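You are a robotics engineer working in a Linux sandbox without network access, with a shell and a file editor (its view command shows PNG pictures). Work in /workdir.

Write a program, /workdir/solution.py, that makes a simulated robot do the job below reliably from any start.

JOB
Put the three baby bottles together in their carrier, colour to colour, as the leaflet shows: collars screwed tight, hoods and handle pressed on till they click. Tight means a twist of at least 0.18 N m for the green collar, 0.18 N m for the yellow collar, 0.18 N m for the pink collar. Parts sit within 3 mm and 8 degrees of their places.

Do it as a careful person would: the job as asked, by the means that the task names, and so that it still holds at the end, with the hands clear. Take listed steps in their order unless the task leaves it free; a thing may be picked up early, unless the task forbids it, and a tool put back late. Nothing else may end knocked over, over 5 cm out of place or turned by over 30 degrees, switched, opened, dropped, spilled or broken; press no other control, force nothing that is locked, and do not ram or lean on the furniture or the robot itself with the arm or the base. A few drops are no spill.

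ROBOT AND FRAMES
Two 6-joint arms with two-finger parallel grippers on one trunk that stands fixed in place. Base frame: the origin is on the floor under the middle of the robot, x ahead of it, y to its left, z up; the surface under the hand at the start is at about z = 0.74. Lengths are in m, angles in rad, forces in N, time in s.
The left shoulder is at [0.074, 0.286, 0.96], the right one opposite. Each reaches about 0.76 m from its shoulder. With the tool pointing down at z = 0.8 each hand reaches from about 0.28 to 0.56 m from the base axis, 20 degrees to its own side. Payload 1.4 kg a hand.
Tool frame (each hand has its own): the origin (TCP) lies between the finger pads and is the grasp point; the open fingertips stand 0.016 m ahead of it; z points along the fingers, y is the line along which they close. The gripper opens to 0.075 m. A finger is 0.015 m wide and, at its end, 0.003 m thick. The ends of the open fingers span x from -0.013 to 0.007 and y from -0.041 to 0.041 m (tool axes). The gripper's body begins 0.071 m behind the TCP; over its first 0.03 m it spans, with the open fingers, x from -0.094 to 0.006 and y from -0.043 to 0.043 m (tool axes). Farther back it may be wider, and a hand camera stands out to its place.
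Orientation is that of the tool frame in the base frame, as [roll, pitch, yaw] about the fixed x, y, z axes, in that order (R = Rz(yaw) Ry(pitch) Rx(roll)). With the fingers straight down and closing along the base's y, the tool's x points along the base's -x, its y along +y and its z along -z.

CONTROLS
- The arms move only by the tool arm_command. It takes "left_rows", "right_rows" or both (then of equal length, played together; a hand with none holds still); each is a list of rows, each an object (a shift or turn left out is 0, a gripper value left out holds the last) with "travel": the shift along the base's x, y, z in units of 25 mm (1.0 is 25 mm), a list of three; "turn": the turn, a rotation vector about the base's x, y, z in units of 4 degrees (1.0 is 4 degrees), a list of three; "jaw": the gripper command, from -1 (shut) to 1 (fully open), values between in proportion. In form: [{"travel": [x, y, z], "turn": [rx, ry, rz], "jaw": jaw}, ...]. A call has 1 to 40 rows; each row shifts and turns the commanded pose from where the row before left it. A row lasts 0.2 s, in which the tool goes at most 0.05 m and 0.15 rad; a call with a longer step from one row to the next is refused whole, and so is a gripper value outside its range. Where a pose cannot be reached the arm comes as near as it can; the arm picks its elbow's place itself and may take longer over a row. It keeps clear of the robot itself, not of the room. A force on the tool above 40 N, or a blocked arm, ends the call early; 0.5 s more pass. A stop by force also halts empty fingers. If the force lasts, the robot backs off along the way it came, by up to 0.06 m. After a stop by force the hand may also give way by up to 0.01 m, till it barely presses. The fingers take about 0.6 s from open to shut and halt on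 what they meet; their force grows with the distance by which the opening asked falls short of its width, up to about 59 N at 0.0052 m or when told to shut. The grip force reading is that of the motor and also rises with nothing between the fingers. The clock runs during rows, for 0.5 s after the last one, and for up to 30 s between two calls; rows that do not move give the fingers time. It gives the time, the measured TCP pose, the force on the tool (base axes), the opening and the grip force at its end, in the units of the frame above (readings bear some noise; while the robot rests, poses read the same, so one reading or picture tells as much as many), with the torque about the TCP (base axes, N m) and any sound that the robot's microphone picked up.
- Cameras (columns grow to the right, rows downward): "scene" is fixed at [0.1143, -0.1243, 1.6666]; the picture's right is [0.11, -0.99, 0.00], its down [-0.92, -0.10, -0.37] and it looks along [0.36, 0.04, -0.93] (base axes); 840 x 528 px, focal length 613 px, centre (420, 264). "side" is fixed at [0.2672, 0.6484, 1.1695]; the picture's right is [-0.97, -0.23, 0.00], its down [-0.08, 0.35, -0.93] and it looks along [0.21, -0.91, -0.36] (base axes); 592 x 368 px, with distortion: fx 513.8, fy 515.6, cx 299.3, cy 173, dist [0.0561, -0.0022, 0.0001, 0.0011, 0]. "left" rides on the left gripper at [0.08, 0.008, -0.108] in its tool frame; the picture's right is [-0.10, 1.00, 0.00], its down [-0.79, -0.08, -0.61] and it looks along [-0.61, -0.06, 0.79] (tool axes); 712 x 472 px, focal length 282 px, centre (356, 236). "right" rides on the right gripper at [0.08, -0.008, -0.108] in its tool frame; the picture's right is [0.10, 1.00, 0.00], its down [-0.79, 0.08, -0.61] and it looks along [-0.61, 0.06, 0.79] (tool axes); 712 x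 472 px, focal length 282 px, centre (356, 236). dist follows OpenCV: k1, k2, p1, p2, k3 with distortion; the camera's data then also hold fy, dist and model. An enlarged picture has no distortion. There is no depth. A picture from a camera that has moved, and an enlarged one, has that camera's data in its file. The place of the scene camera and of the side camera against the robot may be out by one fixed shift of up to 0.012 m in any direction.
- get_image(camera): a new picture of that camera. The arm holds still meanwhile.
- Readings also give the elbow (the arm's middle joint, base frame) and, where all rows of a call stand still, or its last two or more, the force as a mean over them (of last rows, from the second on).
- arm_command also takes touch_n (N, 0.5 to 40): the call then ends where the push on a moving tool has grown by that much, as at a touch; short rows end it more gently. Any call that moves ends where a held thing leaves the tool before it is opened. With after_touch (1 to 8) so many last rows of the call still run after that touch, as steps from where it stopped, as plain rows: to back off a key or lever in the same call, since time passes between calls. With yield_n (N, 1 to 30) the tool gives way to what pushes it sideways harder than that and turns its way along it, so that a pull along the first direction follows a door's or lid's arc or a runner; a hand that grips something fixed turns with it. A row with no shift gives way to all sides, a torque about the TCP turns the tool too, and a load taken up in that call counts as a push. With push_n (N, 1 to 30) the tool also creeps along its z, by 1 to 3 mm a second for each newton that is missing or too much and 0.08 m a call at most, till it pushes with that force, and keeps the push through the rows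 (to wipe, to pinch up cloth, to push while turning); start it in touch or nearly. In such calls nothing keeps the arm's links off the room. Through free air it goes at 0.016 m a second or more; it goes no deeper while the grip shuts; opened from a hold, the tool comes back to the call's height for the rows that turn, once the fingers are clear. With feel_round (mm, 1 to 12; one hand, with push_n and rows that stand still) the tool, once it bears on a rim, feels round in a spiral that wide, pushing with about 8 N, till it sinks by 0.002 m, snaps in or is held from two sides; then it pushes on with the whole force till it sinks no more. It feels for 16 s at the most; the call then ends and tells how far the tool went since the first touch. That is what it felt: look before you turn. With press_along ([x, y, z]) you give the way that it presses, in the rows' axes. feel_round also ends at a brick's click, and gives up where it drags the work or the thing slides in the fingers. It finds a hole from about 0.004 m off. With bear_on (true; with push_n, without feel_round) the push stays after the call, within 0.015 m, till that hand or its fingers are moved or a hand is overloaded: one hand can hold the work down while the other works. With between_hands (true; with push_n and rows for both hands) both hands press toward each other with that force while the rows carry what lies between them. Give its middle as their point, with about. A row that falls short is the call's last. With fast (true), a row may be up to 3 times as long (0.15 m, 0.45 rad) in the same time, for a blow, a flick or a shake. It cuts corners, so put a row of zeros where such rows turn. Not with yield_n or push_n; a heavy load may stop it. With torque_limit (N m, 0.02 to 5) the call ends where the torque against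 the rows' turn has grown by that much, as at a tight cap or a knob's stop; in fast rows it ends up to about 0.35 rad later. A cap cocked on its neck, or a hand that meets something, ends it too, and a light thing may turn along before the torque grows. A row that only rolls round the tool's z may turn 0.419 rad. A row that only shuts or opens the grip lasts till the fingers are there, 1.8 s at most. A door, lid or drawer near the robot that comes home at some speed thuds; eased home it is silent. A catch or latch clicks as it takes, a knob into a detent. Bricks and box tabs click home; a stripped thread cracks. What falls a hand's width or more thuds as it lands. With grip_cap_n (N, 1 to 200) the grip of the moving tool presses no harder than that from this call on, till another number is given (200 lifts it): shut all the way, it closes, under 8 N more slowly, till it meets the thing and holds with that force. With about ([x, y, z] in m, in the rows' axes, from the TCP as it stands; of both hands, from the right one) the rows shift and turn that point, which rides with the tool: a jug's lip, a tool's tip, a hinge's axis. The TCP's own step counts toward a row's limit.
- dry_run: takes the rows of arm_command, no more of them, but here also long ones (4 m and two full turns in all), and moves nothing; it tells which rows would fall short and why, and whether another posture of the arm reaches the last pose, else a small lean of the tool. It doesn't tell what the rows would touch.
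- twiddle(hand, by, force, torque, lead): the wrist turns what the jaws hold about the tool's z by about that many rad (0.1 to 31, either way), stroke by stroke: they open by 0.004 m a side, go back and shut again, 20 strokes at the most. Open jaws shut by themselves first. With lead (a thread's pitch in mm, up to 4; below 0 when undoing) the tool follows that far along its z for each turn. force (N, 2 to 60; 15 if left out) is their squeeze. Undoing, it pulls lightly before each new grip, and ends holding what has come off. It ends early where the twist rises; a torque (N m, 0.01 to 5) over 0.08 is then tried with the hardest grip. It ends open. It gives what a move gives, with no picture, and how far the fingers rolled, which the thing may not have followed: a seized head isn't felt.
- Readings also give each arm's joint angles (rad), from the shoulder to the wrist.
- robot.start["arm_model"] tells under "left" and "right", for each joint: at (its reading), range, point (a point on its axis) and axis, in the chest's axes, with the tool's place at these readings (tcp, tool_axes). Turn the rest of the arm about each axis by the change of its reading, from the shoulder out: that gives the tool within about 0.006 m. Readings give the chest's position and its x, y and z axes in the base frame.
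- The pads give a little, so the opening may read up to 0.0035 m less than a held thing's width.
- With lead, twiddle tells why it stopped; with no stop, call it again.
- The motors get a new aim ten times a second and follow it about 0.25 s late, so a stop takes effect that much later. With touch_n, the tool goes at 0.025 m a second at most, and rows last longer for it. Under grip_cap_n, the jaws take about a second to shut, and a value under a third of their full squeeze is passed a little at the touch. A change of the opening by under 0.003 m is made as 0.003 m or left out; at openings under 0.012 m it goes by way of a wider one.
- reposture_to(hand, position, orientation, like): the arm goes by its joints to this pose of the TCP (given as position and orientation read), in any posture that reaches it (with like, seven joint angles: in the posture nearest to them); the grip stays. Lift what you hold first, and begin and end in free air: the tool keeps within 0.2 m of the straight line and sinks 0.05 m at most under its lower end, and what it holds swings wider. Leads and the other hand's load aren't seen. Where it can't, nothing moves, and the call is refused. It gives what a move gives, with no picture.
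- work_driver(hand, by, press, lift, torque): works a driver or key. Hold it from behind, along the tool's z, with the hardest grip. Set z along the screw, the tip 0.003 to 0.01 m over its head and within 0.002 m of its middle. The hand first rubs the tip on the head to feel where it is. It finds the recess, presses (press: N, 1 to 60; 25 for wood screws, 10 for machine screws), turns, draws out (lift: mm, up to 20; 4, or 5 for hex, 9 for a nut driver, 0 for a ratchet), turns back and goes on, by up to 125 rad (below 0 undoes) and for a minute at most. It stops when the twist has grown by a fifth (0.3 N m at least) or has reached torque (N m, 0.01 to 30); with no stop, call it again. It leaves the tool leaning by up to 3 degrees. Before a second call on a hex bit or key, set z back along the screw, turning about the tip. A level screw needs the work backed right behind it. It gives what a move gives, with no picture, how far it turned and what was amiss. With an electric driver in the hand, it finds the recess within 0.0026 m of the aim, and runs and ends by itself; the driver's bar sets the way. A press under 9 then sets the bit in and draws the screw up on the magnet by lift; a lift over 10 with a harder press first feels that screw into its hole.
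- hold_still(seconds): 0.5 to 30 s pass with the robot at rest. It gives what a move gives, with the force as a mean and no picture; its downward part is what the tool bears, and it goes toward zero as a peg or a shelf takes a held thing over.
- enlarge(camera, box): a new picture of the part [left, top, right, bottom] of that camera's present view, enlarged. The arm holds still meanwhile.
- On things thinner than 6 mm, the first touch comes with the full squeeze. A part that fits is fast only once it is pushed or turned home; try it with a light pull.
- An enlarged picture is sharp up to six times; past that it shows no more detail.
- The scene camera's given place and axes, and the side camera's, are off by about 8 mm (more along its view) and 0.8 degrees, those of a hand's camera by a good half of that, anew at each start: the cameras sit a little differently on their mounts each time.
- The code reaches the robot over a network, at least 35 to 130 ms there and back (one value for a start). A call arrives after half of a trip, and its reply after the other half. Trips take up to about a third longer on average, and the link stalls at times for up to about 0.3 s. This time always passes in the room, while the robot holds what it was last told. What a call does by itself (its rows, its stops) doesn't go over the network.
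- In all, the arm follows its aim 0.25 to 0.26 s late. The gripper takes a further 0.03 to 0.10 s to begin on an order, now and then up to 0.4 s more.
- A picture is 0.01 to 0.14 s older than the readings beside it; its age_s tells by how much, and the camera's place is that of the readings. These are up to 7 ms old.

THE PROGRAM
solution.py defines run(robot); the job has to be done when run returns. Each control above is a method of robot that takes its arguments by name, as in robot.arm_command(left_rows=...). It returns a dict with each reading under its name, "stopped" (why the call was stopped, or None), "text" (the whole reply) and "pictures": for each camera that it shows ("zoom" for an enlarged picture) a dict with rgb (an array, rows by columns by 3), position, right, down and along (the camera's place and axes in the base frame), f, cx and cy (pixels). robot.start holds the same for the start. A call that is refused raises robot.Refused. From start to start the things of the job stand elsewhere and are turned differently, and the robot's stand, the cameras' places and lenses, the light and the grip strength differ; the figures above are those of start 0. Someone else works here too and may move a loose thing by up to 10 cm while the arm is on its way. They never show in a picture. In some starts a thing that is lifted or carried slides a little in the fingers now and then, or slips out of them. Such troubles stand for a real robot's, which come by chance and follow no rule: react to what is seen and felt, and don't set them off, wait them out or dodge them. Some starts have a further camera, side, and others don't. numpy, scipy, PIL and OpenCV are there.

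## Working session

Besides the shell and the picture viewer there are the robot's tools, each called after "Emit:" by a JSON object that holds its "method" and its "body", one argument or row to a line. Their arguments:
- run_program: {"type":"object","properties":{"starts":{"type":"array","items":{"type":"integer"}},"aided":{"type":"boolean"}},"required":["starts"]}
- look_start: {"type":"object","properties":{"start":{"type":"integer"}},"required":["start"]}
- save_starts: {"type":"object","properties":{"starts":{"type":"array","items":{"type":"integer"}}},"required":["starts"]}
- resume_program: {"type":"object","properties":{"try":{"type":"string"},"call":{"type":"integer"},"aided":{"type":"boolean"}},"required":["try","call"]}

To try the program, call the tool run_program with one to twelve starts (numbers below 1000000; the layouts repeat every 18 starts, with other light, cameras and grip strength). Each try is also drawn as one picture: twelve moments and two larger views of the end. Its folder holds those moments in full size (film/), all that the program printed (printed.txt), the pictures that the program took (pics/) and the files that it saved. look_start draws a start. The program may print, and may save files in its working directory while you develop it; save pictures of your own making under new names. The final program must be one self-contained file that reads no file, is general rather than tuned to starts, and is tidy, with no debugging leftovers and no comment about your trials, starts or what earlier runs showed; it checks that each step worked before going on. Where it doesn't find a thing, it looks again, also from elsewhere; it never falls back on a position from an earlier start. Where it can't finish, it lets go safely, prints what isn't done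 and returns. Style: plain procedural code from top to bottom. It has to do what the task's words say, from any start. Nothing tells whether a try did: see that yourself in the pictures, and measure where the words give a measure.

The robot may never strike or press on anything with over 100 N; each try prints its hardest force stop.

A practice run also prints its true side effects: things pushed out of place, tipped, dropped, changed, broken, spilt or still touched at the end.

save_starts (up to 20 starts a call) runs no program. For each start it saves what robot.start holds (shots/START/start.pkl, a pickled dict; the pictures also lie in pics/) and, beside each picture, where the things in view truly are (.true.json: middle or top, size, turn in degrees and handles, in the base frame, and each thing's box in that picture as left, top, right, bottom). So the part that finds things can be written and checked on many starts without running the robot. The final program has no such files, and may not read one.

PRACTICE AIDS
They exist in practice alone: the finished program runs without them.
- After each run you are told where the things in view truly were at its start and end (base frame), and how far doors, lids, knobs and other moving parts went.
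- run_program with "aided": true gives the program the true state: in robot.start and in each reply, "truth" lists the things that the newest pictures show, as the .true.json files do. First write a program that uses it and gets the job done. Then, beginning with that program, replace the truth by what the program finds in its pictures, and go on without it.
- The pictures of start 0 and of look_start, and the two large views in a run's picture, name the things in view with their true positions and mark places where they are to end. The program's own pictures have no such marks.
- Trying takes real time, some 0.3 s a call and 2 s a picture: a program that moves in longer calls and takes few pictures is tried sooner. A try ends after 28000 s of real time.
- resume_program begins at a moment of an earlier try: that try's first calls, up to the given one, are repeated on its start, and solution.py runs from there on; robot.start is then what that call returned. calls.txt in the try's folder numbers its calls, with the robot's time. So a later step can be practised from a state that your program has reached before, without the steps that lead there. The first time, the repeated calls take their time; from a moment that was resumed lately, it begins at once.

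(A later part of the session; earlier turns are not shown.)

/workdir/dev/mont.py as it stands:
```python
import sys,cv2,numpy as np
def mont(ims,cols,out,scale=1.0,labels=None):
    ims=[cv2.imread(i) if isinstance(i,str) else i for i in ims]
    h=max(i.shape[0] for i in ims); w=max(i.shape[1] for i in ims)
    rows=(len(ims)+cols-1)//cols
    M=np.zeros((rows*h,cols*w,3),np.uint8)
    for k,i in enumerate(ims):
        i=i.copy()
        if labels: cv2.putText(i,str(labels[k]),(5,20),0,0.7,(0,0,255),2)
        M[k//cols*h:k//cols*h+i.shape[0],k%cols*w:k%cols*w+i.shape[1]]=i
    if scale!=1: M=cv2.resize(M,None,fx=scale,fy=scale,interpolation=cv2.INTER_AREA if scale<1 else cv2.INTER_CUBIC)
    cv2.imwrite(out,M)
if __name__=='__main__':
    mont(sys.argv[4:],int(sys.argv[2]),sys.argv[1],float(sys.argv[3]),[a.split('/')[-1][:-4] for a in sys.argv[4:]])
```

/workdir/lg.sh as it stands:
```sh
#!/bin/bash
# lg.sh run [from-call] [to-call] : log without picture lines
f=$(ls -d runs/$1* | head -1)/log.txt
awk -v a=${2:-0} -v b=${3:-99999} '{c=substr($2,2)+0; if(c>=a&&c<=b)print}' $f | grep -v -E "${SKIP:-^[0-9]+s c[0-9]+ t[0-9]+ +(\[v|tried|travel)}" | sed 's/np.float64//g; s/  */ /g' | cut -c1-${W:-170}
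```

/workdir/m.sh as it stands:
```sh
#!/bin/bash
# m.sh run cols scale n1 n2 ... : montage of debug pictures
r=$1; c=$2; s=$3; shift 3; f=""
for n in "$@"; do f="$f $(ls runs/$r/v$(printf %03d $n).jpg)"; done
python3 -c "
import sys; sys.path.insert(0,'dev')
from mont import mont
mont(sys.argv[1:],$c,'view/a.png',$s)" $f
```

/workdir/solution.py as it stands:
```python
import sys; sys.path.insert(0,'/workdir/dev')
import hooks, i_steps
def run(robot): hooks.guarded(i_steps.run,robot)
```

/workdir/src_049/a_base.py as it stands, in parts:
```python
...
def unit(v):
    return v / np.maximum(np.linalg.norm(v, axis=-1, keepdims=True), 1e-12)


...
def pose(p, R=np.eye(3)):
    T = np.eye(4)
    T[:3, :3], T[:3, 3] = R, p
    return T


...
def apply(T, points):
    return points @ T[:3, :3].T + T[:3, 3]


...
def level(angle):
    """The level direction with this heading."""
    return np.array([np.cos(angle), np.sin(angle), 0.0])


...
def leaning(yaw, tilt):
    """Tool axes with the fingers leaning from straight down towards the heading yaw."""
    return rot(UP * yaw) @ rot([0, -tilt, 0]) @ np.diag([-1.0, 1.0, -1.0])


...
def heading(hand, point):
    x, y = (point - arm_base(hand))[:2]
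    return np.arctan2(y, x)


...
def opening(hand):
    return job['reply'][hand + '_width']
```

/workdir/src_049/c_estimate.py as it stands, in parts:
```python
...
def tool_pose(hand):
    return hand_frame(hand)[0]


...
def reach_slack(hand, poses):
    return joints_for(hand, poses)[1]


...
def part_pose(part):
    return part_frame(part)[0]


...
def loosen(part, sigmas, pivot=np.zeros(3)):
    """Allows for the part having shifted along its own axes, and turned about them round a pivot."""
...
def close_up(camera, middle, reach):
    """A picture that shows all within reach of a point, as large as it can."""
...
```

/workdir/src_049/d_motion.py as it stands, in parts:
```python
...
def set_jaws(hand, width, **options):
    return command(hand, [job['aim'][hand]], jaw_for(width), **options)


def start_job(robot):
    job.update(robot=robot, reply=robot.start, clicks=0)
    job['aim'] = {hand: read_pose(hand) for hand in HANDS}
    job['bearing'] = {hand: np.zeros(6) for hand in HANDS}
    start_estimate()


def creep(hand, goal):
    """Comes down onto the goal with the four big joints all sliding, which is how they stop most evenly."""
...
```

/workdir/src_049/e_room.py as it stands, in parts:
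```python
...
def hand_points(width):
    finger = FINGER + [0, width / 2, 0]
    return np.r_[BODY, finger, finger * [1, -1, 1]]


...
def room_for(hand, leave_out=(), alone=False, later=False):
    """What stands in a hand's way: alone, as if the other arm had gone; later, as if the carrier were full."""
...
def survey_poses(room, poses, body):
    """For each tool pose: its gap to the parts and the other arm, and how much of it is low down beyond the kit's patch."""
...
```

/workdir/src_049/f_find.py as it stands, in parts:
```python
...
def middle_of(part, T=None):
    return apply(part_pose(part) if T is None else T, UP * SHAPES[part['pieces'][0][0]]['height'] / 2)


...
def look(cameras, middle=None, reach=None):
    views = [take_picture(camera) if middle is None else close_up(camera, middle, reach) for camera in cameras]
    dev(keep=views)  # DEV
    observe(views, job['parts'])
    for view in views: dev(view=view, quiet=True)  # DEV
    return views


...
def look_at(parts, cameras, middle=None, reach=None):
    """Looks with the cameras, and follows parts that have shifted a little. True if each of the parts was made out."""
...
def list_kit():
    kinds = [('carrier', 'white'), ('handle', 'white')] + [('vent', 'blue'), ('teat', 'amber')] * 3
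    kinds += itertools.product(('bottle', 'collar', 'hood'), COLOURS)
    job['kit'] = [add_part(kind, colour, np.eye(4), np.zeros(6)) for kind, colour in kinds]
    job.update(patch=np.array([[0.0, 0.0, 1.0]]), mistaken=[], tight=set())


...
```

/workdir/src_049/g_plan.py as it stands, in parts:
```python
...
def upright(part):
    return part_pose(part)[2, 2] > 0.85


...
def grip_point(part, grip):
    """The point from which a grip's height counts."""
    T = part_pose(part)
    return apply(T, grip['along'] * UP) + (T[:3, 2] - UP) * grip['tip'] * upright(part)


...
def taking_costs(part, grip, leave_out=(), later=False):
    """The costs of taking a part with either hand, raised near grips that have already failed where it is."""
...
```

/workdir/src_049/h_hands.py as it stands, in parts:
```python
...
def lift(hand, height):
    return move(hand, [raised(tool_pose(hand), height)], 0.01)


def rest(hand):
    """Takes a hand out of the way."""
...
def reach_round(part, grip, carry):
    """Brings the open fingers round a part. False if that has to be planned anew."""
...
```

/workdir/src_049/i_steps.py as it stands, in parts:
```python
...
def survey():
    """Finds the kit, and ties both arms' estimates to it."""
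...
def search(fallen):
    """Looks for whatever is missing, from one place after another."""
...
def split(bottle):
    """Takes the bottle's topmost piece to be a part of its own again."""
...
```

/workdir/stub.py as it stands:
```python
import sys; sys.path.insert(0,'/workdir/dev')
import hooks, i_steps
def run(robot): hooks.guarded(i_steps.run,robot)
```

```bash
cd /workdir; W=230 SKIP='tried|travel' ./lg.sh 049_start54 353 385;  W=230 SKIP='tried|travel' ./lg.sh 049_start54 452 464; grep -h " at amber" runs/049*/log.txt | cut -c1-120 | awk '{print $8,$9,$10,$11,$12,$13,$14,$15,$16,$17,$18}' | head -50
```

```text
738s c353 t521 == next amber teat [ 0.634 -0.124] right 2.5 <teat c353>
745s c356 t529 [v109 right ]
747s c358 t532 [v110 right te0.97/197 ca0.43/84]
750s c360 t536 creep right [0.18, 1.22, 0.88, 0.52, 0.52, -0.77] miss [2.5, 8.9, 2.7, -10.0, 1.1, 2.5] trail [-0.3, 4.2, 4.9, 2.4, -7.0, -0.1]
752s c361 t540 creep right [0.18, 1.22, 0.88, 0.52, 0.52, -0.77] miss [-2.3, 7.7, 5.7, -8.8, 1.1, 1.3] trail [0.3, 5.3, 2.1, 1.2, -7.0, -1.1]
754s c362 t543 creep right [0.18, 1.22, 0.88, 0.52, 0.52, -0.77] miss [-0.8, 8.6, -1.9, -2.3, 2.5, -1.7] trail [0.3, 4.7, 8.0, -5.6, -7.0, 0.3]
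756s c363 t546 creep right [0.18, 1.22, 0.88, 0.52, 0.52, -0.77] miss [1.2, 5.2, -8.4, 0.9, -2.0, 0.9] trail [-2.3, 8.2, 8.0, -8.0, -4.6, -0.2]
756s c363 t546 at amber teat right tilt 42 turn 40 miss [-1.059 -0.534 0.411] 0.97
759s c364 t550 BALK amber teat right 0.97 None
759s c364 t550 NOT HELD amber teat 0.0000 1.60 0.97
761s c366 t553 FORGET amber teat [ 0.634 -0.124 0.74 ]
768s c371 t558 searched scene [] [v111 scene ]
773s c373 t562 [v112 right ]
774s c374 t562 closely amber teat True [ 0.646 -0.108 0.74 ] [0.005 0.007 1. ] [v113 right te0.93/46 co1.00/74 ho0.86/91 co0.83/98 ho0.97/58 bo0.90/20 co0.94/71 ho0.87/79 bo0.86/88 bo0.87/15 ca0.83/127 ha0.87/76 te0.99/191] TRUE [
774s c374 t562 == next amber teat [ 0.646 -0.108] right 2.7 <teat c374>
778s c376 t567 [v114 right ]
780s c378 t569 [v115 right ca0.25/52 te0.47/195]
780s c378 t569 refit amber teat 0.91 [v116 right ca0.25/52 te0.91/195]
783s c380 t573 creep right [0.2, 1.28, 0.81, 0.49, 0.55, -0.75] miss [1.0, 8.5, -4.8, -5.0, 1.8, -5.4] trail [-3.0, 5.0, 8.0, -1.8, 6.0, -0.9]
785s c381 t577 creep right [0.2, 1.28, 0.81, 0.49, 0.55, -0.75] miss [1.3, 12.0, -16.4, 7.0, 7.1, -5.9] trail [-3.0, 1.5, 8.0, -8.0, -1.1, 5.4]
787s c382 t580 creep right [0.2, 1.28, 0.81, 0.49, 0.55, -0.75] miss [0.1, -1.0, 16.2, -8.6, 3.4, 0.5] trail [-3.0, 13.0, -6.9, -0.5, -7.0, 5.9]
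789s c383 t583 creep right [0.2, 1.28, 0.81, 0.49, 0.55, -0.75] miss [0.8, 1.8, 11.3, -6.6, -5.1, 4.0] trail [-3.0, 11.6, -4.2, -0.7, -2.2, 2.2]
789s c383 t583 at amber teat right tilt 45 turn 40 miss [2. 0.5 4.5] 0.91
789s c383 t583 BALK amber teat right 0.91 None
790s c384 t585 == next amber teat [0.339 0.113] right 2.9 <teat c384>
887s c452 t667 == next amber teat [ 0.646 -0.107] right 6.6 <teat c452>
893s c455 t675 [v136 right ]
895s c457 t678 [v137 right ca0.29/52 te0.92/197]
897s c459 t682 creep right [0.23, 1.3, 0.72, 0.57, 0.37, -0.6] miss [-1.5, 2.1, 16.3, -12.3, 3.2, 5.8] trail [-1.5, 10.5, -7.4, 3.4, -2.9, -0.4]
899s c460 t686 creep right [0.23, 1.3, 0.72, 0.57, 0.37, -0.6] miss [-1.5, 2.3, 17.1, -15.1, 2.8, 3.9] trail [-0.4, 11.0, -8.0, 8.0, -6.3, -4.1]
900s c461 t689 creep right [0.23, 1.3, 0.72, 0.57, 0.37, -0.6] miss [-0.2, -3.8, 4.5, -5.7, -0.2, -2.5] trail [-1.4, 13.0, 2.5, -1.6, -5.8, -1.5]
900s c461 t689 at amber teat right tilt 39 turn 30 miss [-0.9 0.1 -1.3] 0.92
902s c462 t692 BALK amber teat right 0.92 None
902s c462 t692 NOT HELD amber teat 0.0278 2.80 0.92
904s c464 t694 FORGET amber teat [ 0.646 -0.107 0.74 ]
tilt 36 turn 30 miss [0.5 1. 1.4] 0.94  
tilt 42 turn -20 miss [-0.3 0.6 1.7] 0.97  
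tilt 42 turn -20 miss [ 0.944 -0.35 1.026] 0.97 
tilt 24 turn 20 miss [0.911 0.585 0.566] 0.98  
tilt 42 turn 40 miss [-1.059 -0.534 0.411] 0.97  
tilt 45 turn 40 miss [2. 0.5 4.5] 0.91  
tilt 45 turn 70 miss [-0.472 -0.125 0.193] 0.95  
tilt 39 turn 30 miss [-0.9 0.1 -1.3] 0.92  
tilt 48 turn 40 miss [-0.2 0. 2.4] 0.91  
tilt 39 turn 30 miss [2.2 1.4 4.2] 0.96  
tilt 54 turn 50 miss [-1.148 0.507 -0.988] 0.95  
tilt 39 turn 30 miss [ 1.4 -0.7 5.3] 0.94 
tilt 54 turn 50 miss [-0.3 1.3 1.7] 0.90  
tilt 45 turn 30 miss [2. 0.9 5.1] 0.87  
tilt 54 turn 30 miss [0.024 1.228 0.242] 0.89  
tilt 54 turn 30 miss [ 0.2 -0.2 1.8] 0.88 
tilt 54 turn 30 miss [ 0.4 -1.5 1. ] 0.86
tilt 54 turn 30 miss [-1.4 -0.5 -0.1] 0.94  
tilt 57 turn 40 miss [-0.7 -0.351 0.899] 0.91  
tilt 57 turn 40 miss [-1.4 -0. 1.6] 0.92  
tilt 33 turn -40 miss [ 1.1 -0.3 1.9] 0.97 
tilt 33 turn 0 miss [-0.25 -1.127 -0.273] 0.94  
tilt 33 turn 20 miss [0.778 0.145 1.163] 0.96  
tilt 27 turn 0 miss [1.16 0.602 0.875] 0.98  
tilt 42 turn -40 miss [ 0.401 -0.538 1.224] 0.96 
tilt 36 turn -10 miss [ 0.342 -0.136 0.862] 0.98 
tilt 39 turn -30 miss [0.059 0.124 0.217] 0.97  
tilt 45 turn 50 miss [-0.47 -1.053 0.512] 0.95  
tilt 33 turn 0 miss [0.3 0.4 1.5] 0.99  
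tilt 24 turn -60 miss [0.859 0.11 0.837] 0.98  
tilt 42 turn 30 miss [-0.734 -0.201 -0.416] 0.97  
tilt 42 turn 50 miss [-0.022 -0.742 0.023] 0.96  
tilt 36 turn 0 miss [-0.3 -0.7 1.9] 0.98  
tilt 30 turn 60 miss [ 1.026 0.456 -0.081] 0.99 
tilt 42 turn 60 miss [ 0.706 -0.53 0.382] 0.99 
tilt 27 turn 20 miss [0.1 1.1 2. ] 0.97 
tilt 30 turn -30 miss [ 1.4 -0.7 0.4] 0.92 
tilt 39 turn 50 miss [ 0.128 -0.537 0.107] 0.95 
tilt 21 turn 70 miss [ 1.2 -0.6 1.8] 0.97 
tilt 33 turn -20 miss [-1.5 0. 1.3] 0.94  
tilt 36 turn 20 miss [ 1.4 -0.1 0.4] 0.99 
tilt 42 turn 0 miss [-0.442 -0.947 -0.423] 0.96  
tilt 42 turn -10 miss [1.015 0.027 0.056] 0.98  
tilt 42 turn 10 miss [-0.296 -0.335 1.032] 0.97  
tilt 42 turn 60 miss [1. 0.3 1.6] 0.97  
tilt 45 turn 60 miss [-0.649 0.178 0.841] 0.97  
```

```bash
cd /workdir; python3 - <<'EOF'
import re,glob,numpy as np,collections
np.set_printoptions(precision=2,suppress=True,linewidth=200)
D=collections.defaultdict(list); N=collections.defaultdict(list)
for f in sorted(glob.glob('runs/049*/log.txt')):
    kind=None;n=0;cre=0
    for l in open(f):
        m=re.search(r'== next \w+ (\w+)',l)
        if m:
            if n: N[kind].append(n)
            kind=m[1]; n=0
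        if '  creep' in l: cre+=1
        m=re.search(r'  (pre|off) \[([^\]]*)\]',l)
        if m:
            v=np.array(m[2].split(),float)
            if m[1]=='pre': pre=v
            else:
                D['first' if n==0 else 'creep' if cre else 'nudge'].append(np.r_[v-pre,np.linalg.norm(pre[:2])]); n+=1; cre=0
for k,a in D.items():
    a=np.array(a); print(k,len(a),'mean',a.mean(0),'med abs',np.median(abs(a),0),'90%',np.percentile(abs(a),90,axis=0),'max',abs(a).max(0))
for k,a in N.items(): print(k,a)
EOF
./m.sh 049_start54 3 0.7 109 110 113 136 137 140
```

```text
first 135 mean [0.06 0.79 0.01 0.63] med abs [0.5  0.87 0.25 0.4 ] 90% [1.2  2.26 0.7  1.35] max [1.9  3.2  1.5  2.42]
creep 179 mean [0.02 0.23 0.02 0.57] med abs [0.3  0.5  0.2  0.36] 90% [0.79 1.42 0.5  1.24] max [2.1  2.1  0.9  1.94]
nudge 51 mean [-0.09  0.06 -0.11  0.31] med abs [0.2  0.4  0.1  0.31] 90% [0.62 0.9  0.39 0.41] max [1.1  1.4  0.71 0.85]
bottle [4, 1, 1, 1, 3, 2, 3, 2, 2, 1, 2, 1, 1, 2, 1, 3, 2, 2, 2, 2, 1, 2, 4, 2, 2, 2, 2]
vent [5, 2, 3, 3, 1, 4, 3, 6, 1, 2, 1, 1, 1, 2, 1, 2, 3, 4, 1, 3, 2, 2, 3, 2, 3, 2, 2]
teat [3, 2, 2, 5, 5, 2, 2, 2, 2, 4, 2, 3, 1, 1, 1, 2, 2, 1, 2, 1, 2, 1, 3, 1, 1, 1]
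collar [4, 4, 4, 3, 3, 5, 5, 4, 3, 5, 4, 5, 5, 5, 3, 3, 4, 6, 4, 5, 4]
hood [3, 3, 2, 3, 3, 2, 3, 2, 3, 2, 3, 2, 3, 8, 2, 2, 3, 4, 2, 3, 2]
handle [2, 1, 3, 1, 13]
```

View /workdir/view/a.png

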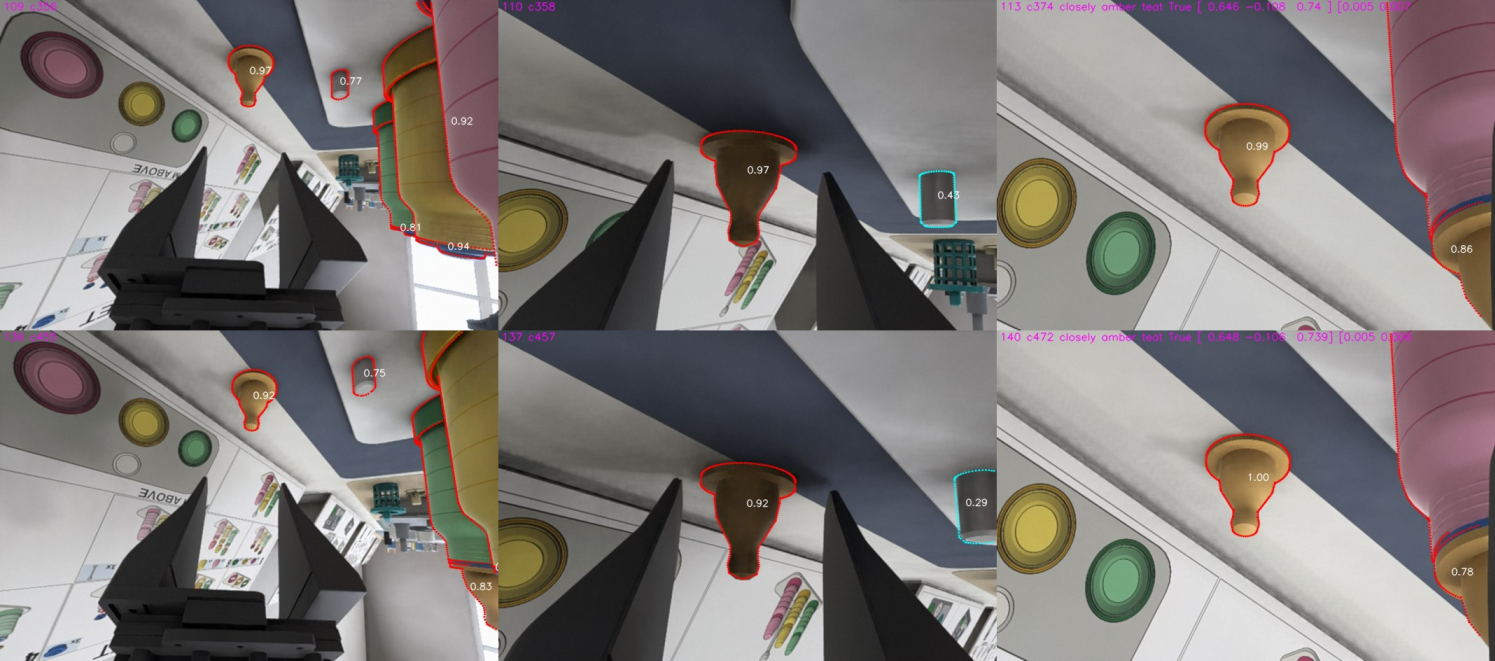

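```bash
cd /workdir; sed -n '361,366p;459,464p;478,481p' runs/049_start54/calls.txt | cut -c1-300; grep -h " held \[" runs/049*/log.txt | awk '$(NF-1)<0.026' | sed 's/  */ /g' | cut -d' ' -f4- | head -40;  W=230 SKIP='tried|travel' ./lg.sh 049_start64 240 253; W=230 SKIP='tried|travel' ./lg.sh 049_start58 210 222
```

```text
361 539.5 s arm_command
362 542.9 s arm_command
363 546.1 s arm_command
364 550.0 s arm_command
365 551.0 s arm_command
366 552.6 s arm_command
459 682.1 s arm_command
460 685.6 s arm_command
461 689.0 s arm_command
462 691.8 s arm_command
463 692.8 s arm_command
464 694.5 s arm_command
478 715.5 s arm_command
479 718.9 s arm_command
480 721.4 s arm_command
481 722.4 s arm_command
held [ 5.2 -0.7 21.4] [ 0. -1.4] 0.0202 0.90
held [ 7.1 -0.1 21. ] [0.52 0.207] 0.0198 0.97
held [ 5.7 -0.8 21.6] [ 0.52 -0.682] 0.0196 0.97
held [ 5.3 -0.1 22.5] [ 0.079 -0.072] 0.0208 0.90
held [ 7.4 -0.2 20.8] [-0.595 -0.208] 0.0200 0.80
held [32.8 5.3 19.5] [7.1 9.6] 0.0078 0.62
held [ 4.2 -0.1 22.1] [-0.112 0.154] 0.0211 0.91
held [ 7.5 0.1 22.4] [-0.2 -1.2] 0.0211 0.91
held [ 6.7 0.1 20.5] [1.2 0.4] 0.0199 0.95
held [ 6.1 -0.2 21. ] [0.8 1. ] 0.0202 0.93
held [ 3.7 1.1 20.9] [-0.3 -1.6] 0.0195 0.80
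held [ 6.3 0.1 21.7] [-0.382 -0.613] 0.0202 0.95
held [ 5.7 -0.1 22. ] [0.282 0.178] 0.0209 0.95
held [ 7.6 -0.1 21.2] [ 0.684 -0.559] 0.0209 0.94
held [ 5.3 0.1 22.9] [-0.369 0.255] 0.0209 0.94
held [ 7.9 0.1 22.9] [0.1 0.096] 0.0209 0.94
held [ 6.3 0.1 22.1] [0.281 0.094] 0.0215 0.93
held [ 7.3 -0. 20. ] [0.085 0.003] 0.0198 0.98
held [ 4.8 -0. 23.5] [-0.797 -0.025] 0.0208 0.94
held [ 7.7 -0.2 20.9] [-2.1 -0.6] 0.0198 0.97
held [ 5.9 0.1 20.7] [0.355 0.382] 0.0202 0.94
held [ 6.5 -0. 22.7] [-0.259 0.333] 0.0210 0.93
held [ 7.2 -0.2 22. ] [-0.474 0.706] 0.0204 0.95
held [ 6.7 -0.3 20.7] [-0.282 0.509] 0.0206 0.98
held [17.9 -0.4 25. ] [0.9 0.2] 0.0158 0.95
held [ 7. -0.1 19.9] [ 0.411 -0.407] 0.0199 0.97
held [-0.2 -0.1 23.2] [0.9 1.1] 0.0197 0.96
held [ 7.9 -0. 22.5] [1.2 0. ] 0.0204 0.94
held [ 6.4 -0.3 21.9] [-0.654 0.046] 0.0209 0.94
held [ 5.4 -0.2 22.6] [ 0.23 -0.296] 0.0202 0.85
held [ 7. -0.4 22.1] [-0.25 -0.123] 0.0209 0.97
545s c240 t328 [v81 left bo0.90/217 bo0.88/56 ve0.97/166 bo0.91/293]
545s c240 t328 [v82 right bo0.88/223 bo0.84/340 ve1.00/132 bo0.87/120]
545s c240 t328 off [0.3 0.1 1.9] 0.1 True 0.98 0.89
549s c243 t329 [v83 left bo0.86/162 bo0.50/80 ve0.99/138 ca1.00/28 bo0.87/240]
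549s c243 t329 [v84 right bo0.91/173 bo0.85/385 ve1.00/73 ca0.76/17 bo0.84/141]
549s c243 t329 sits blue vent 0.3 0.6 0.1 1.00 TRUE [0.564, -0.012] z0.848 y173.0 t0
552s c244 t331 == next amber teat [0.432 0.186] right 1.8 <teat c244>
560s c247 t339 [v85 right ]
563s c249 t340 [v86 right te0.98/197 te0.96/109 te1.00/36]
564s c250 t341 at amber teat right tilt 42 turn -10 miss [1.015 0.027 0.056] 0.98
569s c251 t345 BALK amber teat right 0.98 None
569s c251 t345 NOT HELD amber teat 0.0000 0.10 0.98
571s c253 t348 FORGET amber teat [0.432 0.186 0.74 ]
485s c212 t311 [v67 left bo0.88/208 co0.99/114 bo0.92/158 ve0.99/140 bo0.85/216 ca0.89/143]
485s c212 t311 [v68 right bo0.96/168 ve1.00/75 bo0.88/134]
485s c212 t311 sits blue vent 0.4 1.1 0.3 1.00 TRUE [0.463, 0.072] z0.848 y-127.0 t0
487s c213 t313 == next amber teat [ 0.311 -0.257] left 1.3 <teat c213>
495s c216 t322 [v69 left ]
498s c218 t324 [v70 left te0.99/201 ho0.88/100]
499s c219 t325 at amber teat left tilt 33 turn 0 miss [0.3 0.4 1.5] 0.99
501s c220 t327 BALK amber teat left 0.99 None
501s c220 t327 NOT HELD amber teat 0.0293 6.80 0.99
504s c222 t330 FORGET amber teat [ 0.31 -0.257 0.74 ]
```

```bash
cd /workdir; W=130 SKIP='tried|travel' ./lg.sh 049_start64 253 275; grep "closely amber" runs/049_start64/log.txt runs/049_start58/log.txt runs/049_start54/log.txt runs/047_start4[269]/log.txt | sed 's/\[v.*TRUE/TRUE/; s/  */ /g' | cut -c1-200; cat dev/x_nudge.py | head -30
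```

```text
571s c253 t348 FORGET amber teat [0.432 0.186 0.74 ]
582s c258 t353 searched scene [] [v87 scene ]
586s c260 t356 [v88 left ]
588s c261 t356 closely amber teat True [0.445 0.199 0.741] [ 0. -0. 1.] [v89 left te0.95/38 ho1.00/45 co1.00/29 co1.00/58 bo1.00/9
588s c261 t356 == next amber teat [0.63 0.152] left 2.3 <teat c261>
592s c263 t361 [v90 left ]
594s c265 t363 [v91 left te0.97/197]
598s c267 t367 creep left [-0.29, 0.99, 1.38, 0.03, 0.15, -0.18] miss [1.6, 1.1, 6.1, -14.1, 3.5, -1.4] trail [0.3, 11.8, 2.6, 5.2
601s c268 t370 creep left [-0.29, 0.99, 1.38, 0.03, 0.15, -0.18] miss [0.2, 1.8, 2.7, -7.3, 1.6, -1.8] trail [-2.2, 11.0, 5.7, -1.
601s c268 t370 at amber teat left tilt 42 turn 10 miss [-0.296 -0.335 1.032] 0.97
606s c271 t374 [v92 left te0.94/154]
606s c271 t374 held [ 6.4 -0.3 21.9] [-0.654 0.046] 0.0209 0.94
618s c275 t381 [v93 left ]
618s c275 t381 [v94 right te0.98/51 bo0.90/139 bo0.87/215 te0.99/90 bo0.97/32]
618s c275 t381 <over c275>
runs/049_start64/log.txt:588s c261 t356 closely amber teat True [0.445 0.199 0.741] [ 0. -0. 1.] TRUE [0.448, 0.2] z0.74 y-16.0 t0
runs/049_start58/log.txt:520s c230 t342 closely amber teat True [ 0.31 -0.258 0.741] [0. 0.003 1. ] TRUE [0.312, -0.255] z0.74 y114.0 t0
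runs/049_start54/log.txt:774s c374 t562 closely amber teat True [ 0.646 -0.108 0.74 ] [0.005 0.007 1. ] TRUE [0.648, -0.116] z0.74 y-137.0 t0
runs/049_start54/log.txt:914s c472 t704 closely amber teat True [ 0.648 -0.106 0.739] [0.005 0.006 1. ] TRUE [0.65, -0.114] z0.74 y-131.0 t0
runs/049_start54/log.txt:936s c490 t734 closely amber teat True [ 0.649 -0.102 0.74 ] [0.005 0.006 1. ] TRUE [0.65, -0.11] z0.74 y-121.0 t0
runs/049_start54/log.txt:987s c518 t791 closely amber teat True [ 0.649 -0.101 0.739] [0.004 0.006 1. ] TRUE [0.65, -0.11] z0.74 y-122.0 t0
runs/049_start54/log.txt:1030s c546 t849 closely amber teat True [ 0.656 -0.089 0.74 ] [0.001 0.003 1. ] TRUE [0.657, -0.098] z0.74 y-119.0 t0
runs/049_start54/log.txt:1093s c577 t906 closely amber teat True [ 0.661 -0.091 0.74 ] [0.001 0.004 1. ] TRUE [0.663, -0.099] z0.74 y-118.0 t0
runs/049_start54/log.txt:1128s c600 t944 closely amber teat True [ 0.664 -0.092 0.74 ] [-0. 0.003 1. ] TRUE [0.665, -0.1] z0.74 y-116.0 t0
runs/049_start54/log.txt:1166s c624 t986 closely amber teat True [ 0.658 -0.093 0.74 ] [0. 0.004 1. ] TRUE [0.659, -0.101] z0.74 y-117.0 t0
runs/049_start54/log.txt:1202s c645 t1018 closely amber teat True [ 0.655 -0.094 0.74 ] [0.002 0.004 1. ] TRUE [0.657, -0.102] z0.74 y-117.0 t0
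runs/049_start54/log.txt:1252s c669 t1058 closely amber teat True [ 0.655 -0.093 0.74 ] [0.001 0.004 1. ] TRUE [0.657, -0.102] z0.74 y-117.0 t0
runs/049_start54/log.txt:1296s c693 t1103 closely amber teat True [0.445 0.022 0.74 ] [-0. -0. 1.] TRUE [0.445, 0.01] z0.74 y-116.0 t0
runs/049_start54/log.txt:1468s c774 t1237 closely amber teat True [0.44 0.07 0.754] [0.002 0. 1. ] TRUE [0.439, 0.057] z0.753 y-80.0 t0
runs/047_start42/log.txt:373s c244 t360 closely amber teat True [0.55 0.043 0.741] [0. 0.001 1. ] TRUE [0.555, 0.042] z0.74 y-109.0 t0
runs/047_start46/log.txt:467s c315 t446 closely amber teat True [0.458 0.209 0.742] [-0.001 0.002 1. ] TRUE [0.459, 0.207] z0.74 y0.0 t0
runs/047_start46/log.txt:652s c428 t627 closely amber teat True [ 0.357 -0.042 0.741] [-0.003 0.002 1. ] TRUE [0.356, -0.04] z0.74 y-134.0 t0
runs/047_start46/log.txt:846s c560 t830 closely amber teat False [ 0.569 -0.086 0.861] [-0.147 -0.111 0.983] TRUE [0.566, -0.088] z0.861 y159.0 t0
runs/047_start46/log.txt:874s c570 t853 closely amber teat True [ 0.419 -0.195 0.758] [ 0.822 0.445 -0.354] TRUE [0.432, -0.186] z0.722 y133.0 t111
runs/047_start46/log.txt:950s c615 t940 closely amber teat True [ 0.386 -0.004 0.757] [ 0.43 0.831 -0.353] TRUE [0.393, 0.011] z0.722 y167.0 t111
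runs/047_start46/log.txt:1072s c671 t1048 closely amber teat True [0.379 0.043 0.741] [0.001 0.002 1. ] TRUE [0.378, 0.042] z0.74 y99.0 t0
runs/047_start49/log.txt:615s c420 t605 closely amber teat True [0.334 0.236 0.741] [-0.001 -0.002 1. ] TRUE [0.335, 0.229] z0.74 y-50.0 t0
runs/047_start49/log.txt:1203s c675 t1010 closely amber teat True [0.597 0.06 0.862] [ 0.001 -0. 1. ] TRUE [0.598, 0.056] z0.861 y-110.0 t0
from tools import *
def run(robot):
    start_job(robot); job['kit']=[]; job['patch']=np.array([[0,0,1.]])
    rest('right'); h='left'; rng=np.random.default_rng(1); pt=np.array([.008,0,.017])
    res={}
    for trial in range(12):
        G0=hand_at(h,-0.4+rng.uniform(-.2,.2),rng.uniform(.42,.55),1.0,33*DEG); travel(h,G0)
        for s in 'ABC':
            G=pose(rng.normal(0,.002,3))@G0; creep(h,G); seq=[]
            for k in range(12):
                T=tool_pose(h); p=apply(T,pt); miss=apply(G,pt)-p; arm=posture(h,read_pose(h))
                J=np.cross(arm['axes'],p-arm['points']).T; side=np.cross(UP,level(arm['angles'][0])); out=level(arm['angles'][0])
                seq.append((miss@side,miss@out,miss[2]))
                if s=='A': aim=pose(0.7*miss)@job['aim'][h]
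                else:
                    d=np.zeros(6); sw=miss@side
                    if abs(sw)>.0009: d[0]=.7*sw/(J[:,0]@side)
                    else: d[5]=.9*sw/(J[:,5]@side)
                    j=2 if s=='B' else 3
                    d[j]=(.6 if s=='B' else .8)*(miss@out)/(J[:,j]@out)
                    dz=miss[2]-J[2,j]*(miss@out)/(J[:,j]@out)
                    if abs(dz)>.0006: d[1]=1.0*dz/J[2,1]
                    aim=tool_at(h,posture(h,job['aim'][h])['angles']+d)
                command(h,[aim])
            res.setdefault(s,[]).append(seq)
    for s,v in res.items():
        v=np.array(v)*1e3; ok=(np.hypot(v[...,0],v[...,1])<.45)&(abs(v[...,2])<.9)
        print(s,'first',[int(o.argmax()) if o.any() else 99 for o in ok],'rms0',np.sqrt((v[:,0]**2).mean(0)),'mean0',v[:,0].mean(0),'rms3+',np.sqrt((v[:,3:]**2).mean((0,1))),'P %.2f'%ok[:,3:].mean(),'zmax %.1f'%v[...,2].max())
```

```bash
cd /workdir; cat > dev/x_grip.py <<'EOF'
from tools import *
import hooks; hooks.KEEP=False
def run(robot):
    start_job(robot); list_kit(); survey()
    grip=dict(GRIPS['teat']); rng=np.random.default_rng(int(time.time()*1000)%1000)
    teats=[p for p in job['parts'] if p['kind']=='teat']
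    def best(p,tilt):
        i=abs(TILTS-tilt*DEG).argmin(); c=taking_costs(p,grip); h=min(HANDS,key=lambda h:c[h][i].min())
        return c[h][i].min(),{'hand':h,'tilt':TILTS[i],'turn':TURNS[c[h][i].argmin()]}
    rows=[]
    for tilt in (42,27,48,36):
        p=min(teats,key=lambda p:best(p,tilt)[0]); cost,carry=best(p,tilt); h=carry['hand']
        if cost>12 or not reach_round(p,grip,carry): continue
        for k in range(22):
            depth,tip,force=rng.uniform(-4,8),rng.uniform(4,11),rng.choice([5,5,9])
            def goal():
                pt=grip_point(p,grip); yaw=heading(h,pt)+carry['turn']; R=leaning(yaw,carry['tilt'])
                return pose(pt+tip*MM*UP+depth*MM*level(yaw)-R@FINGERTIP,R)
            if survey_poses(room_for(h,[p]),goal()[None],hand_points(grip['open']))[0][0]<.002 or reach_slack(h,goal()[None])[0]<0: break
            creep(h,goal()); look([h],middle_of(p),.05)
            T=tool_pose(h); ahead=unit(T[:3,2]*[1,1,0]); side=np.cross(UP,ahead); d=apply(T,FINGERTIP)-part_pose(p)[:3,3]; t0=job['reply']['t']; before=part_pose(p)[:3,3]
            set_jaws(h,0,grip_cap_n=int(force)); w,g,dt=opening(h),job['reply'][h+'_gripper_force'],job['reply']['t']-t0
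            if not .018<w<.023: dev('odd',view=close_up(h,middle_of(p),.04))
            set_jaws(h,grip['open']); loosen(p,[.008,.008,0,0,0,0]); ok=look_at([p],[h],middle_of(p),.05); m=part_pose(p)[:3,3]-before
            print(f"tilt {tilt} depth {d@ahead*1e3:5.1f} side {d@side*1e3:5.1f} tip {d[2]*1e3:5.1f} cap {force} -> w {w*1e3:5.1f} g {g:4.1f} dt {dt:.1f} moved {m@ahead*1e3:5.1f} {m@side*1e3:5.1f} {'' if ok else 'UNSEEN'}",file=open('grips.txt','a'))
            if not ok: break
        lift(h,.05); rest(h)
        if not upright(p): teats.remove(p)
EOF
cp stub.py solution.py; sed -i 's/i_steps/x_grip/g' solution.py
```

```text
(no output)
```

Emit:
{"method": "run_program", "body": {
  "starts": [64,58],
  "aided": true
}}

```text
start 64: the program ran to its end; ended at 184 s after 127 calls; force stops 0; side effects: none; picture: runs/050_start64/film.png
truly, at the start (base frame, m): bottle carrier middle [0.584, -0.011, 0.753], turned -88.0 degrees; green baby bottle middle [0.527, 0.159, 0.796], turned 83.0 degrees; vent insert middle [0.453, -0.111, 0.749], turned -17.0 degrees; bottle teat middle [0.51, 0.232, 0.758], turned -42.0 degrees; yellow baby bottle middle [0.345, 0.16, 0.796], turned -157.0 degrees; vent insert middle [0.524, -0.169, 0.749], turned -134.0 degrees; bottle teat middle [0.434, 0.187, 0.758], turned -14.0 degrees; pink baby bottle middle [0.7, -0.019, 0.796], turned 6.0 degrees; vent insert middle [0.322, -0.061, 0.749], turned 89.0 degrees; bottle teat middle [0.632, 0.152, 0.758], turned -156.0 degrees; green collar middle [0.448, -0.025, 0.749], turned 6.0 degrees; green hood middle [0.616, -0.175, 0.763], turned 90.0 degrees; yellow collar middle [0.373, 0.037, 0.749], turned -91.0 degrees; yellow hood middle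 [0.703, -0.129, 0.763], turned -8.0 degrees; pink collar middle [0.466, 0.054, 0.749], turned 67.0 degrees; pink hood middle [0.384, -0.16, 0.763], turned -43.0 degrees
truly, at the end (base frame, m): bottle carrier middle [0.584, -0.011, 0.753], turned -88.0 degrees; green baby bottle middle [0.527, 0.159, 0.796], turned 83.0 degrees; vent insert middle [0.453, -0.111, 0.749], turned -17.0 degrees; bottle teat middle [0.51, 0.232, 0.758], turned -42.0 degrees; yellow baby bottle middle [0.334, 0.155, 0.796], turned -170.0 degrees; vent insert middle [0.524, -0.169, 0.749], turned -134.0 degrees; bottle teat middle [0.415, 0.159, 0.758], turned -26.0 degrees; pink baby bottle middle [0.7, -0.019, 0.796], turned 6.0 degrees; vent insert middle [0.322, -0.061, 0.749], turned 89.0 degrees; bottle teat middle [0.632, 0.152, 0.758], turned -156.0 degrees; green collar middle [0.448, -0.025, 0.749], turned 6.0 degrees; green hood middle [0.616, -0.175, 0.763], turned 90.0 degrees; yellow collar middle [0.373, 0.037, 0.749], turned -91.0 degrees; yellow hood middle [0.703, -0.129, 0.763], turned -8.0 degrees; pink collar middle [0.466, 0.054, 0.749], turned 67.0 degrees; pink hood middle [0.384, -0.16, 0.763], turned -43.0 degrees
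c104 BALK amber teat left 0.92 None
c108 MOVED yellow bottle [0.345 0.159 0.74 ] [0.34  0.159 0.74 ] [v43 right ]
real 126s calls 127 cpu 15 rss 241

start 58: the program ran to its end; ended at 646 s after 411 calls; force stops 0; side effects: none; picture: runs/050_start58/film.png
truly, at the start (base frame, m): bottle carrier middle [0.482, -0.005, 0.753], turned -90.0 degrees; green baby bottle middle [0.427, 0.183, 0.796], turned -94.0 degrees; vent insert middle [0.334, 0.121, 0.749], turned -102.0 degrees; bottle teat middle [0.324, 0.245, 0.758], turned -63.0 degrees; yellow baby bottle middle [0.312, 0.056, 0.796], turned -90.0 degrees; vent insert middle [0.322, -0.191, 0.749], turned -169.0 degrees; bottle teat middle [0.251, 0.211, 0.758], turned -69.0 degrees; pink baby bottle middle [0.498, 0.222, 0.796], turned -102.0 degrees; vent insert middle [0.238, -0.317, 0.749], turned 177.0 degrees; bottle teat middle [0.312, -0.254, 0.758], turned 117.0 degrees; green collar middle [0.388, -0.057, 0.749], turned 171.0 degrees; green hood middle [0.524, -0.23, 0.763], turned -78.0 degrees; yellow collar middle [0.585, -0.009, 0.749], turned 146.0 degrees; yellow hood middle [0.421, -0.236, 0.763], turned 53.0 degrees; pink collar middle [0.31, -0.068, 0.749], turned 44.0 degrees; pink hood middle [0.235, -0.082, 0.763], turned 26.0 degrees
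truly, at the end (base frame, m): bottle carrier middle [0.482, -0.005, 0.753], turned -90.0 degrees; green baby bottle middle [0.427, 0.183, 0.796], turned -94.0 degrees; vent insert middle [0.334, 0.121, 0.749], turned -102.0 degrees; bottle teat middle [0.303, 0.283, 0.758], turned -60.0 degrees; yellow baby bottle middle [0.312, 0.056, 0.796], turned -90.0 degrees; vent insert middle [0.323, -0.184, 0.749], turned -175.0 degrees; bottle teat middle [0.251, 0.211, 0.758], turned -69.0 degrees; pink baby bottle middle [0.498, 0.222, 0.796], turned -102.0 degrees; vent insert middle [0.238, -0.317, 0.749], turned 177.0 degrees; bottle teat middle [0.3, -0.207, 0.758], turned 154.0 degrees; green collar middle [0.388, -0.057, 0.749], turned 171.0 degrees; green hood middle [0.524, -0.23, 0.763], turned -78.0 degrees; yellow collar middle [0.585, -0.009, 0.749], turned 146.0 degrees; yellow hood middle [0.421, -0.236, 0.763], turned 53.0 degrees; pink collar middle [0.31, -0.068, 0.749], turned 44.0 degrees; pink hood middle [0.235, -0.082, 0.763], turned 26.0 degrees
real 403s calls 411 cpu 36 rss 241
```

```bash
cd /workdir; cat runs/050_*/grips.txt | sort -k2,2n -k4,4n
```

```text
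tilt 27 depth  -7.3 side  -0.3 tip   2.8 cap 9 -> w  20.3 g  5.8 dt 4.9 moved   1.4  -0.5 
tilt 27 depth  -5.6 side  -1.1 tip   1.2 cap 5 -> w  30.2 g  4.1 dt 2.7 moved   2.0   0.0 
tilt 27 depth  -3.0 side  -1.7 tip   8.9 cap 5 -> w  20.0 g  6.3 dt 3.0 moved  -0.1  -2.3 
tilt 27 depth  -2.1 side  -1.8 tip   7.7 cap 5 -> w  20.6 g  4.4 dt 3.1 moved   0.4  -1.0 
tilt 27 depth  -1.0 side  -1.0 tip   6.3 cap 9 -> w  20.0 g  7.8 dt 3.3 moved  -0.2  -0.5 
tilt 27 depth  -1.0 side  -1.1 tip   6.2 cap 5 -> w  27.8 g  5.8 dt 3.2 moved   0.0  -0.8 
tilt 27 depth  -0.6 side  -1.1 tip   7.1 cap 5 -> w  20.6 g  5.0 dt 3.3 moved   0.0  -1.3 
tilt 27 depth  -0.4 side  -0.2 tip   1.0 cap 5 -> w  29.9 g  4.8 dt 2.5 moved   0.3   0.5 
tilt 27 depth  -0.3 side  -0.4 tip   9.2 cap 5 -> w  20.9 g  3.6 dt 3.0 moved   0.1  -1.2 
tilt 27 depth   0.0 side   1.8 tip   2.5 cap 5 -> w  29.3 g  9.9 dt 2.2 moved   0.3   1.5 
tilt 27 depth   1.1 side   0.5 tip   6.5 cap 9 -> w  20.3 g  5.5 dt 3.2 moved  -1.0  -0.4 
tilt 27 depth   1.3 side   1.1 tip   7.9 cap 9 -> w  20.0 g  7.3 dt 3.3 moved   0.1   0.8 
tilt 27 depth   1.5 side  -0.6 tip   5.4 cap 5 -> w  20.3 g  5.8 dt 3.0 moved   0.1  -0.5 
tilt 27 depth   1.6 side  -3.1 tip   3.4 cap 5 -> w  20.6 g  4.5 dt 3.2 moved  -1.1  -1.7 
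tilt 27 depth   1.8 side   1.4 tip   6.4 cap 5 -> w  29.3 g 12.7 dt 2.5 moved   0.3   0.5 
tilt 27 depth   2.4 side  -0.5 tip   7.6 cap 5 -> w  20.0 g  7.0 dt 3.1 moved  -0.0   0.1 
tilt 27 depth   2.8 side   1.6 tip  11.3 cap 9 -> w  20.3 g  4.8 dt 3.3 moved   1.2   0.5 
tilt 27 depth   3.7 side   4.1 tip   4.0 cap 9 -> w  17.4 g  8.0 dt 3.5 moved  -2.7   2.6 
tilt 27 depth   4.3 side   1.2 tip   7.4 cap 9 -> w  20.0 g  7.3 dt 3.2 moved   0.3   0.7 
tilt 27 depth   4.4 side   2.0 tip   8.0 cap 9 -> w  20.3 g  6.5 dt 3.3 moved   0.6   1.2 
tilt 27 depth   4.5 side  -0.8 tip   1.2 cap 9 -> w  16.8 g  9.6 dt 3.9 moved  -1.3  -0.7 
tilt 27 depth   5.2 side   1.7 tip   7.6 cap 5 -> w  30.7 g  3.1 dt 2.7 moved  -0.1   1.3 
tilt 36 depth  -4.9 side   0.1 tip   3.7 cap 5 -> w  19.7 g 11.7 dt 3.1 moved   0.1   0.5 
tilt 36 depth  -3.4 side  -2.3 tip   4.4 cap 5 -> w  29.0 g  2.7 dt 3.2 moved   0.8  -2.3 
tilt 36 depth  -2.8 side  -0.9 tip   3.1 cap 9 -> w  29.3 g  5.7 dt 2.5 moved   0.3  -1.0 
tilt 36 depth  -1.6 side  -0.4 tip   5.0 cap 5 -> w  29.6 g  5.7 dt 2.3 moved  -0.0  -0.5 
tilt 36 depth  -1.3 side  -0.8 tip   8.3 cap 5 -> w  19.4 g 10.7 dt 3.1 moved   0.1  -0.7 
tilt 36 depth  -0.7 side   3.8 tip   4.3 cap 9 -> w  28.4 g 13.0 dt 2.6 moved  -0.6   3.4 
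tilt 36 depth  -0.7 side  -0.8 tip   6.8 cap 9 -> w  20.3 g  7.6 dt 3.3 moved   0.0  -0.9 
tilt 36 depth  -0.3 side  -1.7 tip   2.9 cap 9 -> w  29.3 g  5.9 dt 2.6 moved   0.1  -1.8 
tilt 36 depth   0.1 side   1.8 tip  10.8 cap 5 -> w  20.3 g  7.1 dt 3.1 moved   0.3   1.2 
tilt 36 depth   0.3 side  -2.4 tip   4.5 cap 5 -> w  29.6 g  4.4 dt 3.1 moved   0.1  -2.9 
tilt 36 depth   2.3 side   0.7 tip   3.4 cap 5 -> w   6.1 g  9.4 dt 4.6 moved -11.9  -3.1 
tilt 36 depth   2.8 side   1.5 tip   6.1 cap 9 -> w  19.7 g 14.7 dt 3.1 moved   0.1   1.1 
tilt 36 depth   3.9 side   0.6 tip   5.9 cap 5 -> w  29.0 g 11.5 dt 2.6 moved  -0.1   0.0 
tilt 36 depth   3.9 side  -0.0 tip   7.9 cap 9 -> w  19.4 g  8.5 dt 3.8 moved   0.2  -0.3 
tilt 36 depth   5.7 side  -1.2 tip   3.7 cap 9 -> w  20.6 g  5.5 dt 3.2 moved   0.8   0.4 
tilt 36 depth   5.9 side   1.1 tip   5.8 cap 5 -> w  20.0 g  6.6 dt 3.2 moved   0.6   0.9 
tilt 36 depth   6.3 side   2.3 tip   9.0 cap 5 -> w  19.1 g  4.0 dt 3.2 moved  -0.5   1.5 
tilt 36 depth   6.5 side   0.5 tip   6.0 cap 5 -> w   6.1 g  6.8 dt 4.1 moved -14.9   0.0 
tilt 36 depth   8.5 side   1.1 tip   7.9 cap 5 -> w   6.1 g  7.9 dt 4.5 moved  -9.9   2.2 
tilt 42 depth  -4.0 side   2.9 tip   5.0 cap 5 -> w  20.6 g  4.9 dt 3.3 moved  -0.2   1.6 
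tilt 42 depth  -3.8 side   2.2 tip   6.8 cap 9 -> w  20.3 g 14.4 dt 3.1 moved   0.0   1.1 
tilt 42 depth  -3.6 side   2.8 tip   2.7 cap 9 -> w  28.8 g  8.5 dt 2.4 moved  -0.1   3.5 
tilt 42 depth  -3.6 side  -1.0 tip   5.3 cap 9 -> w  20.0 g  5.8 dt 3.2 moved  -0.0  -0.7 
tilt 42 depth  -3.2 side  -0.7 tip   9.9 cap 9 -> w  19.4 g  8.4 dt 3.7 moved   0.1  -1.0 
tilt 42 depth  -3.0 side   1.6 tip   6.8 cap 9 -> w  20.3 g  6.0 dt 3.3 moved   0.2   0.6 
tilt 42 depth  -2.4 side   4.6 tip   1.6 cap 5 -> w  28.8 g  9.2 dt 2.4 moved   2.6   3.9 
tilt 42 depth  -0.8 side   2.0 tip   1.5 cap 9 -> w  29.2 g 15.0 dt 2.4 moved   3.7  -0.5 
tilt 42 depth  -0.3 side   0.5 tip   5.2 cap 5 -> w  29.9 g  5.4 dt 2.6 moved   0.3  -0.8 
tilt 42 depth  -0.2 side  -0.2 tip   6.0 cap 5 -> w  19.7 g 11.0 dt 3.0 moved   0.2   0.2 
tilt 42 depth  -0.2 side  -3.8 tip   1.5 cap 5 -> w  29.5 g  5.1 dt 2.6 moved   0.2  -3.6 
tilt 42 depth   0.1 side   2.1 tip   3.3 cap 9 -> w  29.3 g  6.7 dt 2.9 moved   4.9   1.9 
tilt 42 depth   0.8 side   0.5 tip   1.6 cap 9 -> w  28.8 g  8.9 dt 2.4 moved   0.4   1.3 
tilt 42 depth   1.1 side  -1.7 tip   4.6 cap 5 -> w  29.5 g  6.3 dt 2.5 moved   0.6  -1.0 
tilt 42 depth   1.2 side  -0.2 tip   7.2 cap 5 -> w  20.2 g  4.5 dt 3.0 moved   0.3   0.2 
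tilt 42 depth   1.2 side  -1.0 tip   9.0 cap 9 -> w  20.0 g  6.4 dt 3.3 moved   0.1  -1.6 
tilt 42 depth   2.8 side  -0.8 tip   5.3 cap 5 -> w  19.7 g 12.1 dt 3.0 moved   0.2  -1.3 
tilt 42 depth   3.2 side  -0.6 tip  10.6 cap 5 -> w  20.0 g  6.2 dt 3.3 moved   0.3  -0.6 
tilt 42 depth   3.5 side   0.4 tip  10.6 cap 9 -> w  20.0 g  6.1 dt 3.3 moved   0.1   0.0 
tilt 42 depth   3.7 side   4.4 tip   5.5 cap 5 -> w  18.3 g 13.7 dt 3.1 moved  -7.8   3.1 
tilt 42 depth   3.9 side  -0.3 tip   4.4 cap 5 -> w  20.0 g  6.2 dt 3.7 moved   0.3  -0.6 
tilt 42 depth   4.0 side   2.0 tip   6.6 cap 5 -> w  29.9 g 11.5 dt 2.2 moved  -0.1   1.5 
tilt 42 depth   4.2 side   0.7 tip  11.0 cap 5 -> w  18.6 g  5.0 dt 3.7 moved   0.2  -0.8 
tilt 42 depth   4.6 side  -1.1 tip   6.2 cap 5 -> w  20.9 g  3.6 dt 3.1 moved   0.1  -1.3 
tilt 42 depth   4.7 side   1.0 tip   6.3 cap 5 -> w  28.8 g  9.0 dt 2.5 moved  -0.4   2.1 
tilt 42 depth   5.4 side   1.0 tip   5.0 cap 5 -> w  20.6 g  5.9 dt 3.2 moved   0.4   0.8 
tilt 42 depth   5.5 side   0.1 tip   5.9 cap 9 -> w  20.3 g  5.9 dt 3.2 moved   0.4  -1.2 
tilt 42 depth   5.5 side   1.8 tip   7.4 cap 9 -> w  18.0 g 16.9 dt 3.3 moved   0.2   1.1 
tilt 42 depth   5.8 side  -0.1 tip   2.4 cap 5 -> w   4.1 g 59.1 dt 4.1 moved -18.5  -0.6 
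tilt 42 depth   6.3 side   0.1 tip   8.6 cap 9 -> w  18.3 g  9.7 dt 3.8 moved   0.2   0.1 
tilt 42 depth   6.3 side  -2.3 tip   7.4 cap 5 -> w  19.4 g  6.5 dt 3.3 moved   0.0  -2.1 
tilt 42 depth   6.4 side   3.7 tip   5.3 cap 5 -> w  16.6 g  0.1 dt 2.7 moved -14.3   2.1 
tilt 42 depth   8.7 side   0.2 tip   6.2 cap 5 -> w   5.8 g  8.8 dt 4.0 moved -10.4   0.4 
tilt 48 depth  -2.1 side   5.5 tip   5.0 cap 9 -> w  20.3 g  7.3 dt 3.0 moved  -0.2   4.2 
tilt 48 depth   0.2 side  -2.6 tip   6.7 cap 5 -> w   0.0 g 44.9 dt 4.0 moved  -0.1  -0.0 UNSEEN
tilt 48 depth   2.8 side   1.6 tip   7.7 cap 5 -> w  20.0 g  3.9 dt 3.2 moved   0.6   1.9 
tilt 48 depth   4.6 side   1.4 tip   9.2 cap 5 -> w  20.6 g  5.3 dt 3.2 moved   0.2   2.9 
tilt 48 depth   5.0 side   0.1 tip   4.9 cap 9 -> w  18.3 g  9.1 dt 3.8 moved  -8.0   0.3 
```

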